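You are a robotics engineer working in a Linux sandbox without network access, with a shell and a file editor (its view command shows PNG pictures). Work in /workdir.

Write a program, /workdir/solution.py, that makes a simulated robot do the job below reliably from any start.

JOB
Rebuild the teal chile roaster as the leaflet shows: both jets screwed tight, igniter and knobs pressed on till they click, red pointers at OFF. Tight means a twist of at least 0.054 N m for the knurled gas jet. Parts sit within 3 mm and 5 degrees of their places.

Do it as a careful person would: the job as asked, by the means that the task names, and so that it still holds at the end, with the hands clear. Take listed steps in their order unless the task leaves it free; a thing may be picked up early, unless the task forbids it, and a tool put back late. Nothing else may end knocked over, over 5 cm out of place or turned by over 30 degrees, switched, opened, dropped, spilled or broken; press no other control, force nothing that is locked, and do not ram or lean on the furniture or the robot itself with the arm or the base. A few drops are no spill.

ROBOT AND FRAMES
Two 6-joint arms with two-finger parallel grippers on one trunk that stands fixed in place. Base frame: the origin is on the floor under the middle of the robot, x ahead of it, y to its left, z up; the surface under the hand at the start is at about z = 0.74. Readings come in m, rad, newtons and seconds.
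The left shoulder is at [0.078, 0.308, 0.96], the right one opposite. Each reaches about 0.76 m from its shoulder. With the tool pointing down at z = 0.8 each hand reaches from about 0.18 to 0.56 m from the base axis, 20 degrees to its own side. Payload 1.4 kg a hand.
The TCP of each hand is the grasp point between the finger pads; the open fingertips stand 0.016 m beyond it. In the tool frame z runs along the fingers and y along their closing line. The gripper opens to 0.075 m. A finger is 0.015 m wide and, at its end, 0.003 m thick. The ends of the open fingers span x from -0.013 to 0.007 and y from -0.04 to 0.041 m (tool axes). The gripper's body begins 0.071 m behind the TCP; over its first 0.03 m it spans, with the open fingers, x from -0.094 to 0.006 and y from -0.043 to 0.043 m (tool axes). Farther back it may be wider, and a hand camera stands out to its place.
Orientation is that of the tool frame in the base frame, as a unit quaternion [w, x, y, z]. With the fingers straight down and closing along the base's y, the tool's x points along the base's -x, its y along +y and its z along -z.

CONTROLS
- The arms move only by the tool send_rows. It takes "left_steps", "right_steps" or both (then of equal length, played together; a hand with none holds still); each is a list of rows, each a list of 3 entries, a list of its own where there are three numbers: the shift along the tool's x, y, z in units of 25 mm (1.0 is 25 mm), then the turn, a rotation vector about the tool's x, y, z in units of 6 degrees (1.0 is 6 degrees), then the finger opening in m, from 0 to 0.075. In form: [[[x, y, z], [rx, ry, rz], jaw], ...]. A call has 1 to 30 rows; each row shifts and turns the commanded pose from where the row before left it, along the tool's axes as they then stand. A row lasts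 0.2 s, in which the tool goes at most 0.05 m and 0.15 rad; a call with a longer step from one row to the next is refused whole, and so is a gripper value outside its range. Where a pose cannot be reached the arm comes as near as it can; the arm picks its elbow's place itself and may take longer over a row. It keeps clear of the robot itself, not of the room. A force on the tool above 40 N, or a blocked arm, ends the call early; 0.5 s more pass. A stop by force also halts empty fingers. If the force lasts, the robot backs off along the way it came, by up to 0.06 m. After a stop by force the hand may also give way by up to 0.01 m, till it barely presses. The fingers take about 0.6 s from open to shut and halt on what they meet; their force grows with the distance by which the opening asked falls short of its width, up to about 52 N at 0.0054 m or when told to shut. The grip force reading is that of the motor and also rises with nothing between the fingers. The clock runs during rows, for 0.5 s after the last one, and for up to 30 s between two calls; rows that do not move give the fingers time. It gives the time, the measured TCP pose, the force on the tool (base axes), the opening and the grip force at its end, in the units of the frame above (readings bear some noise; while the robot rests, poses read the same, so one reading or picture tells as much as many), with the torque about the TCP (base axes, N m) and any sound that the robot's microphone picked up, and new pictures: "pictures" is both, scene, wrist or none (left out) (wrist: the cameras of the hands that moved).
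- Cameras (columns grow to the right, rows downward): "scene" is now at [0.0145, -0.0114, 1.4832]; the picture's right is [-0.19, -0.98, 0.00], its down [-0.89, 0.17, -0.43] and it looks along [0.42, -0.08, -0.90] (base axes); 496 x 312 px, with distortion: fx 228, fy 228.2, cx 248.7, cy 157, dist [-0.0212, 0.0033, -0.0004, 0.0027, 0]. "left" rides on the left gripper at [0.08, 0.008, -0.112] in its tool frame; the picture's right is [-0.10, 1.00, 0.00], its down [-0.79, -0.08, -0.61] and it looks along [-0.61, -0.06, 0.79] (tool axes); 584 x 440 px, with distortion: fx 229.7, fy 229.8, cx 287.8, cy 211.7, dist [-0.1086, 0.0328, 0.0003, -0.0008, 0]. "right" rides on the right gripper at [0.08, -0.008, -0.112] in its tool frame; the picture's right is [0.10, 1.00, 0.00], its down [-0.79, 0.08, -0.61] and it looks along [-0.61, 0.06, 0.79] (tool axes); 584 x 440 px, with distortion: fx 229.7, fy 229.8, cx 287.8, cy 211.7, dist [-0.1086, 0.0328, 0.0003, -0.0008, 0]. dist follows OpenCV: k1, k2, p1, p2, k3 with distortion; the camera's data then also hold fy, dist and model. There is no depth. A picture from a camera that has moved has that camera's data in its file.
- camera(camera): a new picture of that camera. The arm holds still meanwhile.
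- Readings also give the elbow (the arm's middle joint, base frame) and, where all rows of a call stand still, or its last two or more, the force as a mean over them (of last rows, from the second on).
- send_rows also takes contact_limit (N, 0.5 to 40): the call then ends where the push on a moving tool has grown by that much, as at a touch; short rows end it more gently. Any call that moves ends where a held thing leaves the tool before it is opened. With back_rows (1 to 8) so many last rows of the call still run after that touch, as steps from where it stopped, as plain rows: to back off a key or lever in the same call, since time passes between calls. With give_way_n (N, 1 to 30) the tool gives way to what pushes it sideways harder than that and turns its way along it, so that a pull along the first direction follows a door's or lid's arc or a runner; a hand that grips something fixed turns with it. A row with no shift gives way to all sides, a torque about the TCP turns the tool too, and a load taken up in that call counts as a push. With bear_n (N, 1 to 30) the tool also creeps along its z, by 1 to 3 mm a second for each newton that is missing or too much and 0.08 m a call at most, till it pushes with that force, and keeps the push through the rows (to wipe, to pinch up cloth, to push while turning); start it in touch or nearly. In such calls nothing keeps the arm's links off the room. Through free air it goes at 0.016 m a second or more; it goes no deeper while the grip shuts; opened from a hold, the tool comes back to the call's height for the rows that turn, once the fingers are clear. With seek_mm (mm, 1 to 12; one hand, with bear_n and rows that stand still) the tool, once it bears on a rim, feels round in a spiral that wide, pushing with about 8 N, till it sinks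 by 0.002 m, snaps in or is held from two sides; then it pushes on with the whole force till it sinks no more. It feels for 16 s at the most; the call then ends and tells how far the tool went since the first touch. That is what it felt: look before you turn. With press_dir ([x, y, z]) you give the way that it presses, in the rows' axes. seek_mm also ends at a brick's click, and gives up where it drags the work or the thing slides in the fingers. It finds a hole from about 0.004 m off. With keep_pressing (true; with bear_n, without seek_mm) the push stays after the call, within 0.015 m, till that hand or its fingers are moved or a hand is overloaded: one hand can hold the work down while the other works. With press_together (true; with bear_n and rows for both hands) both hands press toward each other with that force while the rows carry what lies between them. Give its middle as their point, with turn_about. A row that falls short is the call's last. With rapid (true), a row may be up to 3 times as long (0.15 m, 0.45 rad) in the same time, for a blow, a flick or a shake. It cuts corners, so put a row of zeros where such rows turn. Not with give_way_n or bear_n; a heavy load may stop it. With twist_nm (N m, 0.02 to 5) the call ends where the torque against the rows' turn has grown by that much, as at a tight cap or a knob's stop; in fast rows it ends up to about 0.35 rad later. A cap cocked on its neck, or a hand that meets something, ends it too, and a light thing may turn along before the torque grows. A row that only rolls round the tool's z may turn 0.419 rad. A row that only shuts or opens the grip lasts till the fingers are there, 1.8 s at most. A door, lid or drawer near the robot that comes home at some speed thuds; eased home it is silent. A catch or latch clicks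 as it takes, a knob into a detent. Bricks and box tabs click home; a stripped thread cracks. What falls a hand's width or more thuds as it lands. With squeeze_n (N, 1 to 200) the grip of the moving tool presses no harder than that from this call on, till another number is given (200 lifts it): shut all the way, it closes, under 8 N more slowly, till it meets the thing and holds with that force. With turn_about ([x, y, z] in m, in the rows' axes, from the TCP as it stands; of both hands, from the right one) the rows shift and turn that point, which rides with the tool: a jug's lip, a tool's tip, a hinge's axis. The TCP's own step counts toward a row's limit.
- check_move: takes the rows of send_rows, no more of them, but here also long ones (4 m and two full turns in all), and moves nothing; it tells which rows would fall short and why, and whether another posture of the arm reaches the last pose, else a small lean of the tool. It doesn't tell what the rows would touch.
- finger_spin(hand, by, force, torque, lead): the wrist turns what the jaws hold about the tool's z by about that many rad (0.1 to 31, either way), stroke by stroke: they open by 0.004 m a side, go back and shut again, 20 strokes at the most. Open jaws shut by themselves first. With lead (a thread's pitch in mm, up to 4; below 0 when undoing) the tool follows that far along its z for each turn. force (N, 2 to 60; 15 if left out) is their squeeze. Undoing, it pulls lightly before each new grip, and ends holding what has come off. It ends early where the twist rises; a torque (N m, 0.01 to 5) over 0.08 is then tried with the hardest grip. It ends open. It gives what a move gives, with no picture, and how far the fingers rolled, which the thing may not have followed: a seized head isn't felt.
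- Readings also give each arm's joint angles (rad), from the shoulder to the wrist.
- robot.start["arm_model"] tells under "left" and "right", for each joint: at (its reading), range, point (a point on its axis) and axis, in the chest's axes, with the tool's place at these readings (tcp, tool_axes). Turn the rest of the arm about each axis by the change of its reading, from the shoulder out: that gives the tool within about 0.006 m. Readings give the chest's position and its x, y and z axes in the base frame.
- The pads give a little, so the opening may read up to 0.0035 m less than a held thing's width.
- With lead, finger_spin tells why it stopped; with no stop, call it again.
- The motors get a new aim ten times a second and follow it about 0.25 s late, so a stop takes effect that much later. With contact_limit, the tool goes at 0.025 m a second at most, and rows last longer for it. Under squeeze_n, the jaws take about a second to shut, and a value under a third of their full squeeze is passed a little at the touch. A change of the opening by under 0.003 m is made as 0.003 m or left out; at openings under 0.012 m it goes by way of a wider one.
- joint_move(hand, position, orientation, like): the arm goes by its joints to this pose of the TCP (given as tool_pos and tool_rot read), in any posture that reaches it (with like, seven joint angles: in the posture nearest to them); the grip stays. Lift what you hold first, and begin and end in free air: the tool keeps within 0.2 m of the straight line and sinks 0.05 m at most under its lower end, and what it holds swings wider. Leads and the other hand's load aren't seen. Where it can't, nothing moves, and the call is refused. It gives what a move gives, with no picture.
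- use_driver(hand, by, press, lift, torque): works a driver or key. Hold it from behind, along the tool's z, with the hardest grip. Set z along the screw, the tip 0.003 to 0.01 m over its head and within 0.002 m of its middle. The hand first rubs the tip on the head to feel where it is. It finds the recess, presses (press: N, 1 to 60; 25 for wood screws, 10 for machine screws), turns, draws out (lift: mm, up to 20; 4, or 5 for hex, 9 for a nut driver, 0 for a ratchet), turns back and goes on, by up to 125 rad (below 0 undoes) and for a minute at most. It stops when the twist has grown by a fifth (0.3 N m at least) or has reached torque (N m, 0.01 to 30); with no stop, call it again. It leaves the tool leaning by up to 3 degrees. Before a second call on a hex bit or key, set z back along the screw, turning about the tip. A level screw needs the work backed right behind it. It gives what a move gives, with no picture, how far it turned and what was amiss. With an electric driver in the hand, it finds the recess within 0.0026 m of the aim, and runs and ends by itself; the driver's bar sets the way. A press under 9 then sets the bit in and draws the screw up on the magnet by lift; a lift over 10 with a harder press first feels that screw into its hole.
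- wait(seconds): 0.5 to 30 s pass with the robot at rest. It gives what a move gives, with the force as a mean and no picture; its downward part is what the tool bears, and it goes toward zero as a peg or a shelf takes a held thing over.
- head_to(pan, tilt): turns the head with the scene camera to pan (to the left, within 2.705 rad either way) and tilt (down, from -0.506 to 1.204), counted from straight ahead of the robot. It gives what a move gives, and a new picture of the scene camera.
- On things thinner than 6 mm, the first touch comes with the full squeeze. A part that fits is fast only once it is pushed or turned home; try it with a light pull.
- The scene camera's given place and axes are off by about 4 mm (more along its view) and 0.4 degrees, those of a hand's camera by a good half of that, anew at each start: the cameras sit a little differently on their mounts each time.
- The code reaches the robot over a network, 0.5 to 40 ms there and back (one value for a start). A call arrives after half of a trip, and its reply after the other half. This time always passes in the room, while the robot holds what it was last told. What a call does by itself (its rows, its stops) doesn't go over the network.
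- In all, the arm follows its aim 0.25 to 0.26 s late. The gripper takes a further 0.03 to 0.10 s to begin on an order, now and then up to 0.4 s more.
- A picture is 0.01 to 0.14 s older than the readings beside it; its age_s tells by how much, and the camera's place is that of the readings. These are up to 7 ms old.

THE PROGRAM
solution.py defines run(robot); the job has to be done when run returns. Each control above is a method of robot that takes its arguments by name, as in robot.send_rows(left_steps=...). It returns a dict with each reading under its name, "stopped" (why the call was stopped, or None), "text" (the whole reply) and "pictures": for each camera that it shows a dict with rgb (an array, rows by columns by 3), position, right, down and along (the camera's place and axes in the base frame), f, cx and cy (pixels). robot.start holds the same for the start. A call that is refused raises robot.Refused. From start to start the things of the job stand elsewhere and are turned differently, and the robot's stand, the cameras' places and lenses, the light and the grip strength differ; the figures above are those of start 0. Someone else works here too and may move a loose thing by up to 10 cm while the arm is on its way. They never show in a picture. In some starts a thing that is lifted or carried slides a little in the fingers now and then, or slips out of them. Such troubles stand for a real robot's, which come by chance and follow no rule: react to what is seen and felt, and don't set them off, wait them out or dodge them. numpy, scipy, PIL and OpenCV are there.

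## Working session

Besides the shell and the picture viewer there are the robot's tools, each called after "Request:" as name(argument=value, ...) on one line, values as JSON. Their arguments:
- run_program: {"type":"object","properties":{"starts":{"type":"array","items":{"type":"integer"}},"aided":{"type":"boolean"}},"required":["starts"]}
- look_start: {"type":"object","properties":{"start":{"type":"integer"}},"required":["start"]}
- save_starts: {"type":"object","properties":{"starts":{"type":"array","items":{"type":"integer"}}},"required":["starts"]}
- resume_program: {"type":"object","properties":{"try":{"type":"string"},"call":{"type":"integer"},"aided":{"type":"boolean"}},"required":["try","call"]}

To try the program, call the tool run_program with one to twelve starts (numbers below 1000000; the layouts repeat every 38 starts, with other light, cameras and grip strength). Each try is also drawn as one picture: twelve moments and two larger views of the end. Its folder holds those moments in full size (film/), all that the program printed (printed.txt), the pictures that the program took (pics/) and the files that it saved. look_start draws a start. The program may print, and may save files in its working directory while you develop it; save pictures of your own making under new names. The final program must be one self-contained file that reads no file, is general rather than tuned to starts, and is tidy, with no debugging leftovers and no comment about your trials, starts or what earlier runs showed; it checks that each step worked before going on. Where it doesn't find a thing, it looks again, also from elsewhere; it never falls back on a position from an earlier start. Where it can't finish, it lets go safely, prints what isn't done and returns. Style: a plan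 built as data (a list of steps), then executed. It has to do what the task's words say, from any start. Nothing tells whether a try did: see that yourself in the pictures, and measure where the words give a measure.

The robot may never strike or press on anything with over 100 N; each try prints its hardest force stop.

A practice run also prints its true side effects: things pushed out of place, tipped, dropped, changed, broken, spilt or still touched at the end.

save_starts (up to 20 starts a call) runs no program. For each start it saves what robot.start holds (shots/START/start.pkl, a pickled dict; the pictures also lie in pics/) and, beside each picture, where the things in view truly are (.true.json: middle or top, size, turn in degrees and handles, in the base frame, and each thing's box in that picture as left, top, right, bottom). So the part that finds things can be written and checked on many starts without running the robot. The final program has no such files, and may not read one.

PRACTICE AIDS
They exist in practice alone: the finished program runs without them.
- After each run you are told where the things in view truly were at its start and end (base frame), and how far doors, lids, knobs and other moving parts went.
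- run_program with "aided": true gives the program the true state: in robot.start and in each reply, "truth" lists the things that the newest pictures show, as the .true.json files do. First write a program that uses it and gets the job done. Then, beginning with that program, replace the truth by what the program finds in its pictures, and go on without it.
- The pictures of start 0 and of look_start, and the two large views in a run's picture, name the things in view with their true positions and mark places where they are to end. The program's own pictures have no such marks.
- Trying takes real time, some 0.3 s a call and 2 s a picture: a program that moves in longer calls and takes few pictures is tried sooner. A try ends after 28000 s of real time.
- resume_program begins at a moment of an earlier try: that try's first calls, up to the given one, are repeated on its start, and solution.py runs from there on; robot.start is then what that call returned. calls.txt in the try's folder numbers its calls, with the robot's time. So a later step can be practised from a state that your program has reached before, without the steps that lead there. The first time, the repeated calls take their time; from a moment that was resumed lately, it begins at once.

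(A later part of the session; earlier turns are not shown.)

```bash
cd /workdir; cat src/54_parts.py src/82_route.py
```

```text
# --------------------------------------------------------------- the parts
# A part's frame has its origin under its middle, as it sits on the roaster.

ROUND = 15    # a round part is taken to look the same after every turn of so many degrees
LEANS = range(-20, 56, 5)
CLEAR = {BLACK: 0.3, RED: 0.1, WOOD: 0.22}    # the contrast at which a mark is taken to be seen


@dataclass(eq=False)
class Grip:
    poses: np.ndarray    # of the hand, in the part's frame
    width: float
    opening: int
    squeeze: int = 200
    risk: float = 0.0    # what it costs on top, if the hold is poor
    backoff: float = 0.0    # so far the fingers come and go along their length, if the part overhangs them

    def fits(self, width):
        return abs(width - self.width) < 3.5

    def way_out(self, grasp, height):
        """The poses through which the open hand leaves a grasp, up to that height."""
        back = grasp @ at(0, 0, -self.backoff)
        return [back, drawn_back(back, max(0, height - (back - grasp)[2, 3]))]


def pinches(point, yaws=(0,), leans=LEANS):
    return np.array([pinch(point, yaw, lean) for yaw in yaws for lean in leans])


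def table_pinches(rest, places, yaws, leans, gap=1.7):
    """Grasps on a part that lies so, with the fingertips just off the table."""
    return inv(rest) @ np.vstack([pinches((x, y, gap), yaws, leans) for x, y in places])


def plate(corners):
    """A black piece that stands in the x-z plane."""
    return Hull(BLACK, [(x, y, z) for x, z in corners for y in (-3.65, 3.65)])


def lying(radius, middle):
    return at(-middle, 0, radius) @ ALONG_X


def headings(rest, period, step):
    """The distinct attitudes of a part that rests so and, upright, has this symmetry."""
    return [at(0, 0, 0, yaw) @ rest for yaw in range(0, period if abs(rest[2, 2]) > 0.9 else 360, step)]


@dataclass(eq=False)
class Kind(Model):
    name: str
    shape: list
    grips: list
    lift: float                 # so far above its seat, it is clear of it
    count: int = 1
    weight: float = 0.0         # N
    symmetry: int = ROUND
    marks: int = 0              # so many of its last solids tell how it is turned
    play: float = 2.0           # so far off its seat, it still goes in
    rim: float = 5.0            # so far above its seat it rests if it does not
    steady: bool = False        # whether it stays put if it is let go up there
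    aside: float = 0.0          # so far beside its seat, it stands out against what is behind it
    enough: float = 1.2         # how much outline and colour together prove it to be there
    rests: tuple = (np.eye(4),)    # the ways in which it lies on flat ground
    homes: tuple = ()           # its places in the stand
    spare_turns: tuple = ()     # turns at which a seat can hold it between two grasps

    def __post_init__(self):
        super().__init__(self.name, self.shape)
        self.turns = np.array([at(0, 0, 0, yaw) for yaw in range(0, 360, self.symmetry)])
        self.surface = points_on(self.shape, 6)
        self.radius = int(norm(self.surface[:, :2]).max())
        self.lean = 2.5 + 150 / norm(self.surface).max()    # so aslant it may seem on its seat

    def best_turn(self, shot, pose):
        """The pose turned about the part's own axis to where its marks stand out, and whether they do."""
        poses = pose @ np.array([at(0, 0, 0, yaw) for yaw in np.arange(-0.5, 0.5, 1 / 180) * self.symmetry])
        contrast = np.zeros(len(poses))
        for mark in self.shape[len(self.shape) - self.marks:]:
            inside, around = (shot.sample(shot.bands, shot.project(carry(poses, points)))[..., mark.colour]
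                              for points in (mark.core(), halo(mark)))
            contrast += np.maximum(0, inside.mean(1) - np.percentile(around, 80, axis=1)) / CLEAR[mark.colour]
        return (poses[contrast.argmax()], True) if contrast.max() > 1 else (pose, not self.marks)

    def rest_like(self, pose):
        """The way of lying that this pose comes close to, if any."""
        return next((rest for rest in self.rests if rest[2, :3] @ pose[2, :3] > 0.87), None)

    def in_view(self, shot, pose, pixels=0):
        """Whether a picture shows most of the part, and at least so large."""
        points = carry(pose, self.surface)
        return (norm(pose[:3, 3] - shot.eye) < 420 and np.ptp(shot.project(points), axis=0).max() > pixels
                and shot.sees(points, self.shape).mean() > 0.62)


@dataclass(eq=False)
class Part:
    kind: Kind
    pose: np.ndarray
    doubtful: bool = False    # whether it may lie in another way than one picture suggested
    misses: int = 0           # how often the fingers have failed to close on it

    def doubt(self):
        self.doubtful = self.kind in (JET, IGNITER)


UPRIGHT, ROLLED, FALLEN = np.eye(4), lying(7.3, 6), lying(6, 19)
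PROPPED, NOSED = (at(0, 0, z) @ frame(w=(0, tilt, 0)) @ at(0, 0, -7.7) for z, tilt in ((10.5, 0.8), (7.5, 2.48)))
FLAT = [at(0, 38 * sign, 3.65) @ frame(w=(sign * np.pi / 2, 0, 0)) for sign in (1, -1)]
JET = Kind(
    "gas jet", [Tube(BRASS, 7.6, 0, 11.8), cone(BRASS, (7.4, 11.8), (2, 15.4)), Tube(BLACK, 3, -0.1, 0)],
    [Grip(pinches((0, 0, 3.5)), 13.7, 25, 25),
     Grip(table_pinches(ROLLED, [(0, 0)], (0, 180), range(-30, 56, 5), 3.5), 13.7, 25, 25, risk=20)],
    lift=9, count=2, play=1.5, enough=1.1, rests=[UPRIGHT, ROLLED, NOSED],
    homes=[at(x, 110, 22) for x in (-23, 23)])
IGNITER = Kind(
    "igniter", [Tube(WHITE, 6.3, 10, 29), Tube(WHITE, 2.9, 29, 31.5), Tube(BRASS, 2.7, 0, 10)],
    [Grip(table_pinches(FALLEN, [(-3, y) for y in (-2, 0, 2)], (75, 90, 105, 255, 270, 285), (0, 20, 40)),
          31.5, 42, 25),
     Grip(table_pinches(FALLEN, [(x, 0) for x in (-5, 0, 6)], (0, 180), range(-30, 56, 5)), 10.6, 19, 40),
     Grip(pinches((0, 0, 14), leans=range(-45, 56, 5)), 10.6, 26, 40)],
    lift=12, play=1.5, rim=7, aside=24, rests=[UPRIGHT, FALLEN], homes=[at(0, 60, 13)])
BURNER = Kind(
    "burner body", [Tube(METAL, 56.6, 18, 24), Tube(METAL, 49.9, 0, 18), Tube(METAL, 35, 24, 28, 31),
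                    Tube(METAL, 14.5, 24, 37), Tube(METAL, 9.5, 37, 43),
                    *(Tube(BLACK, 3.1, 24, 24.3, pose=at(0, y, 0)) for y in (22, -22))],
    [Grip(pinches((0, 0, 26), range(0, 180, 10)), 28.6, 44),
     Grip(pinches((0, 0, 38.5), range(0, 180, 10), range(60, 80, 4)), 18.5, 36)],
    lift=20, weight=2.3, symmetry=180, marks=2, steady=True)
LARGE_RING = Kind(
    "large flame ring", [Tube(BRASS, 56.6, -0.5, 13.5, 37.2)],
    [Grip(pinches((0, 46.6, 5.5), (0, 180)), 19.2, 34)], lift=10, weight=4.0, steady=True)
LARGE_COVER = Kind(
    "large flame cover", [Tube(BLACK, 60, 7.6, 9.8, 30), Tube(BLACK, 35, 0, 7.6, 32)],
    [Grip(pinches((0, 45, 3), (0, 180)), 30.2, 44)], lift=10, weight=2.5, steady=True)
SMALL_RING = Kind(
    "small flame ring", [Tube(BRASS, 19.1, 0.4, 15.1, 12.3)],
    [Grip(pinches((0, 0, 4)), 35.8, 46)], lift=12, weight=0.8, rim=6, steady=True)
SMALL_COVER = Kind(
    "small flame cover", [Tube(BLACK, 22, 8, 12.6), Tube(BLACK, 9.5, 0, 8)],
    [Grip(pinches((0, 0, 3)), 42.6, 56)], lift=11, weight=0.8, rim=6, steady=True, aside=85)
SUPPORT = Kind(
    "pan support", [plate([(-11.5, 0), (11.5, 0), (11.5, 69.5), (-11.5, 69.5)]),
                    plate([(11.5, 48), (20.5, 58), (20.5, 69.5), (11.5, 69.5)]),
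                    plate([(20.5, 58), (50, 64), (50, 69.5), (20.5, 69.5)]),
                    plate([(-11.5, 69.5), (-4, 69.5), (-4, 77), (-11.5, 77)])],
    [Grip(pinches((0, 0, 24), (0, 180), range(-30, 46, 5)), 7.6, 24),
     Grip(np.vstack([table_pinches(rest, [(0, 0)], (90, 270), range(-30, 56, 5)) for rest in FLAT]),
          23, 36, risk=20, backoff=18)],
    lift=20, count=4, weight=0.6, symmetry=360, play=1.8, rim=16, rests=FLAT,
    homes=[at(0, y, 6) for y in (11, -29, -69, -109)], spare_turns=(0, 180))
KNOB = Kind(
    "gas knob", [Tube(WHITE, 19.8, 0, 13.5), box(WHITE, (-17.7, 17.7), (-5.5, 5.5), (13.5, 27.5)),
                 box(RED, (2.5, 15.5), (-1.5, 1.5), (27.5, 27.8))],
    [Grip(pinches((0, 0, 4), range(0, 360, 15)), 38.6, 54), Grip(pinches((0, 0, 16), (0, 180)), 10.9, 28)],
    lift=18, count=2, weight=0.3, symmetry=360, marks=1, rim=14)
HANDLE_PLACE = at(141.3, 0, 26.2)
HANDLE = Model("handle", [Tube(WOOD, 9.7, -28, 28, pose=ALONG_X), Tube(WOOD, 7, -30.7, 30.7, pose=ALONG_X)])
SCREEN = Kind(
    "roasting screen", [Tube(METAL, 101.6, 2.5, 4.1, 93.5), Tube(METAL, 99, 0.8, 6, 96.6),
                        Tube(WOOD, 9.7, -29, 29, pose=HANDLE_PLACE @ ALONG_X)],
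    # Its handle is pinched from end to end, so that it cannot swing down between the pads.
    [Grip(np.array([HANDLE_PLACE @ hand_pose((0, 0, 0), yaw, lean) @ at(-10.5, 0, -5)
                    for yaw in (90, 270) for lean in range(-10, 56, 5)]), 61.4, 75)],
    lift=9, weight=2.3, symmetry=360, marks=1, enough=1.42, spare_turns=(90, 180, 270))
RIM = Model("rim", SCREEN.shape[:2])
KINDS = (SCREEN, LARGE_COVER, LARGE_RING, BURNER, SUPPORT, SMALL_COVER, KNOB, SMALL_RING, IGNITER, JET)


# ----------------------------------------------------- planning the grasps

EXTRA_MOVE = 25.0    # the cost of setting a part down once more
CRAMPED, HOPELESS = 50.0, 200.0


def hand_costs(arm, poses, opening, relief):
    """What it costs to bring the open hand down to each of these poses."""
    lean = np.degrees(np.arccos(np.clip(-poses[..., 2, 2], -1, 1)))
    gaze = np.degrees(np.arccos(np.clip(poses[..., 2, :3] @ (0.54, 0, -0.84), -1, 1)))
    cost = (arm.strain(poses) + 0.5 * np.minimum(arm.strain(drawn_back(poses, 25)), 100)
            + 0.15 * lean + 0.3 * np.maximum(0, gaze - 80))
    for pose in arm.failures:
        cost += np.interp(norm(carry(poses, HAND_CORNERS) - carry(pose, HAND_CORNERS)).max(-1), (20, 45), (30, 0))
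    near = (cost < np.inf) & (lean < 74)
    tips, rest = hand_points(opening)
    for points, margin, room, price in ((tips, 1, 1.5, 100), (tips, 2, 0, 2), (tips, 4, 0, 0.5),
                                        (rest, 4, 3, 30), (rest, 9, 15, 0.5)):
        lack = np.maximum(0, room - relief.clearance(poses[near], points, margin))
        cost[near] += price * np.minimum(lack, 10)
    return np.where(near, cost, np.inf)


class Route:
    """The cheapest way of a part to its seat, if need be with a new grasp on the way."""

    def __init__(self, bench, part, step):
        self.part, self.kind, self.arm = part, part.kind, bench.carrier
        self.relief = bench.relief(without=part)
        self.ways = list(itertools.product(bench.arms, self.kind.grips))
        self.stations = [bench.roaster @ step.seat]
        self.solve()
        if self.cost > EXTRA_MOVE + 10:
            self.stations += self.spare_seats(bench) + self.spare_places(bench)
            self.solve()

    def spare_seats(self, bench):
        others = [other.pose for other in bench.loose if other is not self.part]
        return [seat @ at(0, 0, 0, turn) for seat in bench.free_seats(self.kind)
                if all(norm((seat - pose)[:3, 3]) > 20 for pose in others)
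                for turn in self.kind.spare_turns]

    def spare_places(self, bench):
        """Poses on bare table near the robot."""
        radius, rest = self.kind.radius, self.kind.rest_like(self.part.pose)
        places = grid((380, 0), (160, 420), 20).reshape(-1, 3) + (0, 0, TABLE)
        places = places[(self.relief.height(places, radius + 25) == TABLE) & (places[:, 0] > 180 + radius)]
        if len(places) == 0 or rest is None:
            return []
        rest = ROLLED if rest is NOSED else rest
        crowding = sum(self.relief.height(places, radius + more) > TABLE for more in (50, 80))
        merit = -abs(places[:, 0] - 300) - abs(abs(places[:, 1]) - 200) / 2 - 60 * crowding
        return [frame(places[k]) @ attitude for k in best_apart(places, merit, 120, 5)
                for attitude in headings(rest, self.kind.symmetry, 30)]

    def costs(self, arm, grip, pose, grasps, relief):
        """Rows for the part's equal turns, and columns for the grasps."""
        return grip.risk + hand_costs(arm, pose @ self.kind.turns[:, None] @ grasps, grip.opening, relief)

    def solve(self):
        """Find what it costs to go on from each station, and from that the best next move."""
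        tables = [np.array([self.costs(arm, grip, station, grip.poses, self.relief).min(0)
                            for station in self.stations]) for arm, grip in self.ways]
        onward = np.r_[0, np.full(len(self.stations) - 1, np.inf)]
        for _ in range(4):
            after = [(1.5 * table + onward[:, None]).min(0) for table in tables]
            again = np.min([(table + then).min(1) for table, then in zip(tables, after)], 0)
            onward = np.minimum(onward, again + EXTRA_MOVE)
        if self.arm and self.arm.load:
            self.choose_station(onward)
        else:
            self.choose_grasp(after)

    def choose_grasp(self, after):
        options, self.cramped = [], True
        for (arm, grip), then in zip(self.ways, after):
            first = self.costs(arm, grip, self.part.pose, grip.poses, self.relief)
            cost = first + then
            self.cramped &= not np.any((first < CRAMPED + grip.risk) & (cost < HOPELESS))
            turn, grasp = np.unravel_index(cost.argmin(), cost.shape)
            options.append((cost.min(), arm, grip, self.kind.turns[turn] @ grip.poses[grasp]))
        self.cost, self.arm, self.grip, self.grasp = min(options, key=lambda option: option[0])

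    def choose_station(self, onward):
        """Where to set the part down as it now sits in the hand, and at which of its equal turns."""
        cost = np.array([self.costs(self.arm, self.arm.hold, station, inv(self.arm.held)[None], self.relief)
                         for station in self.stations])[..., 0] * 1.5 + onward[:, None]
        station, turn = np.unravel_index(cost.argmin(), cost.shape)
        self.cost, self.final = cost.min(), station == 0
        self.station = self.stations[station] @ self.kind.turns[turn]


RAKE = Grip(np.array([at(-gap, 0, 7) @ frame(w=(0, np.radians(tilt), 0)) @ pinch((9, 0, 0), yaw, lean)
                      for gap in (3, 5, 7) for tilt in (0, 10) for yaw in (90, 270) for lean in (-15, 0, 15, 30)]),
            0, 18)


def plan_rake(bench, part):
    """Cost, arm, first pose and pull of the best way to roll a lying part to where it can be taken."""
    kind, relief, options = part.kind, bench.relief(without=part), []
    middle = carry(part.pose, kind.shape[0].core().mean(0))
    ground = at(*middle[:2], middle[2] - kind.radius, yaw_of(part.pose @ inv(ALONG_X)))
    for arm, heading in itertools.product(bench.arms, (60, 75, 90, 105, 120, 240, 255, 270, 285, 300)):
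        way = (ground @ at(0, 0, 0, heading))[:3, 0]
        starts = np.vstack([ground @ at(x, 0, 0, heading) @ RAKE.poses for x in (-6, 0, 6)])
        lead = np.tile(carry(RAKE.poses, PADS[:3, 3][None])[:, 0, 0], 3)
        first = hand_costs(arm, starts, RAKE.opening, relief) + 3 * lead + 0.1 * abs(heading % 180 - 90)
        worst = 0
        for length in (8, 13, 20, 30, 42) if first.min() < 2 * HOPELESS else ():
            pull = frame(length * way)
            worst = np.maximum(worst, hand_costs(arm, pull @ starts, RAKE.opening, relief))
            cost = first + worst + min(
                hand_costs(arm, pull @ part.pose @ grip.poses, grip.opening, relief).min() for grip in kind.grips)
            options.append((cost.min() - 0.1 * length, arm, starts[cost.argmin()], pull))
    return min(options, key=lambda option: option[0], default=(np.inf, None, None, None))
```

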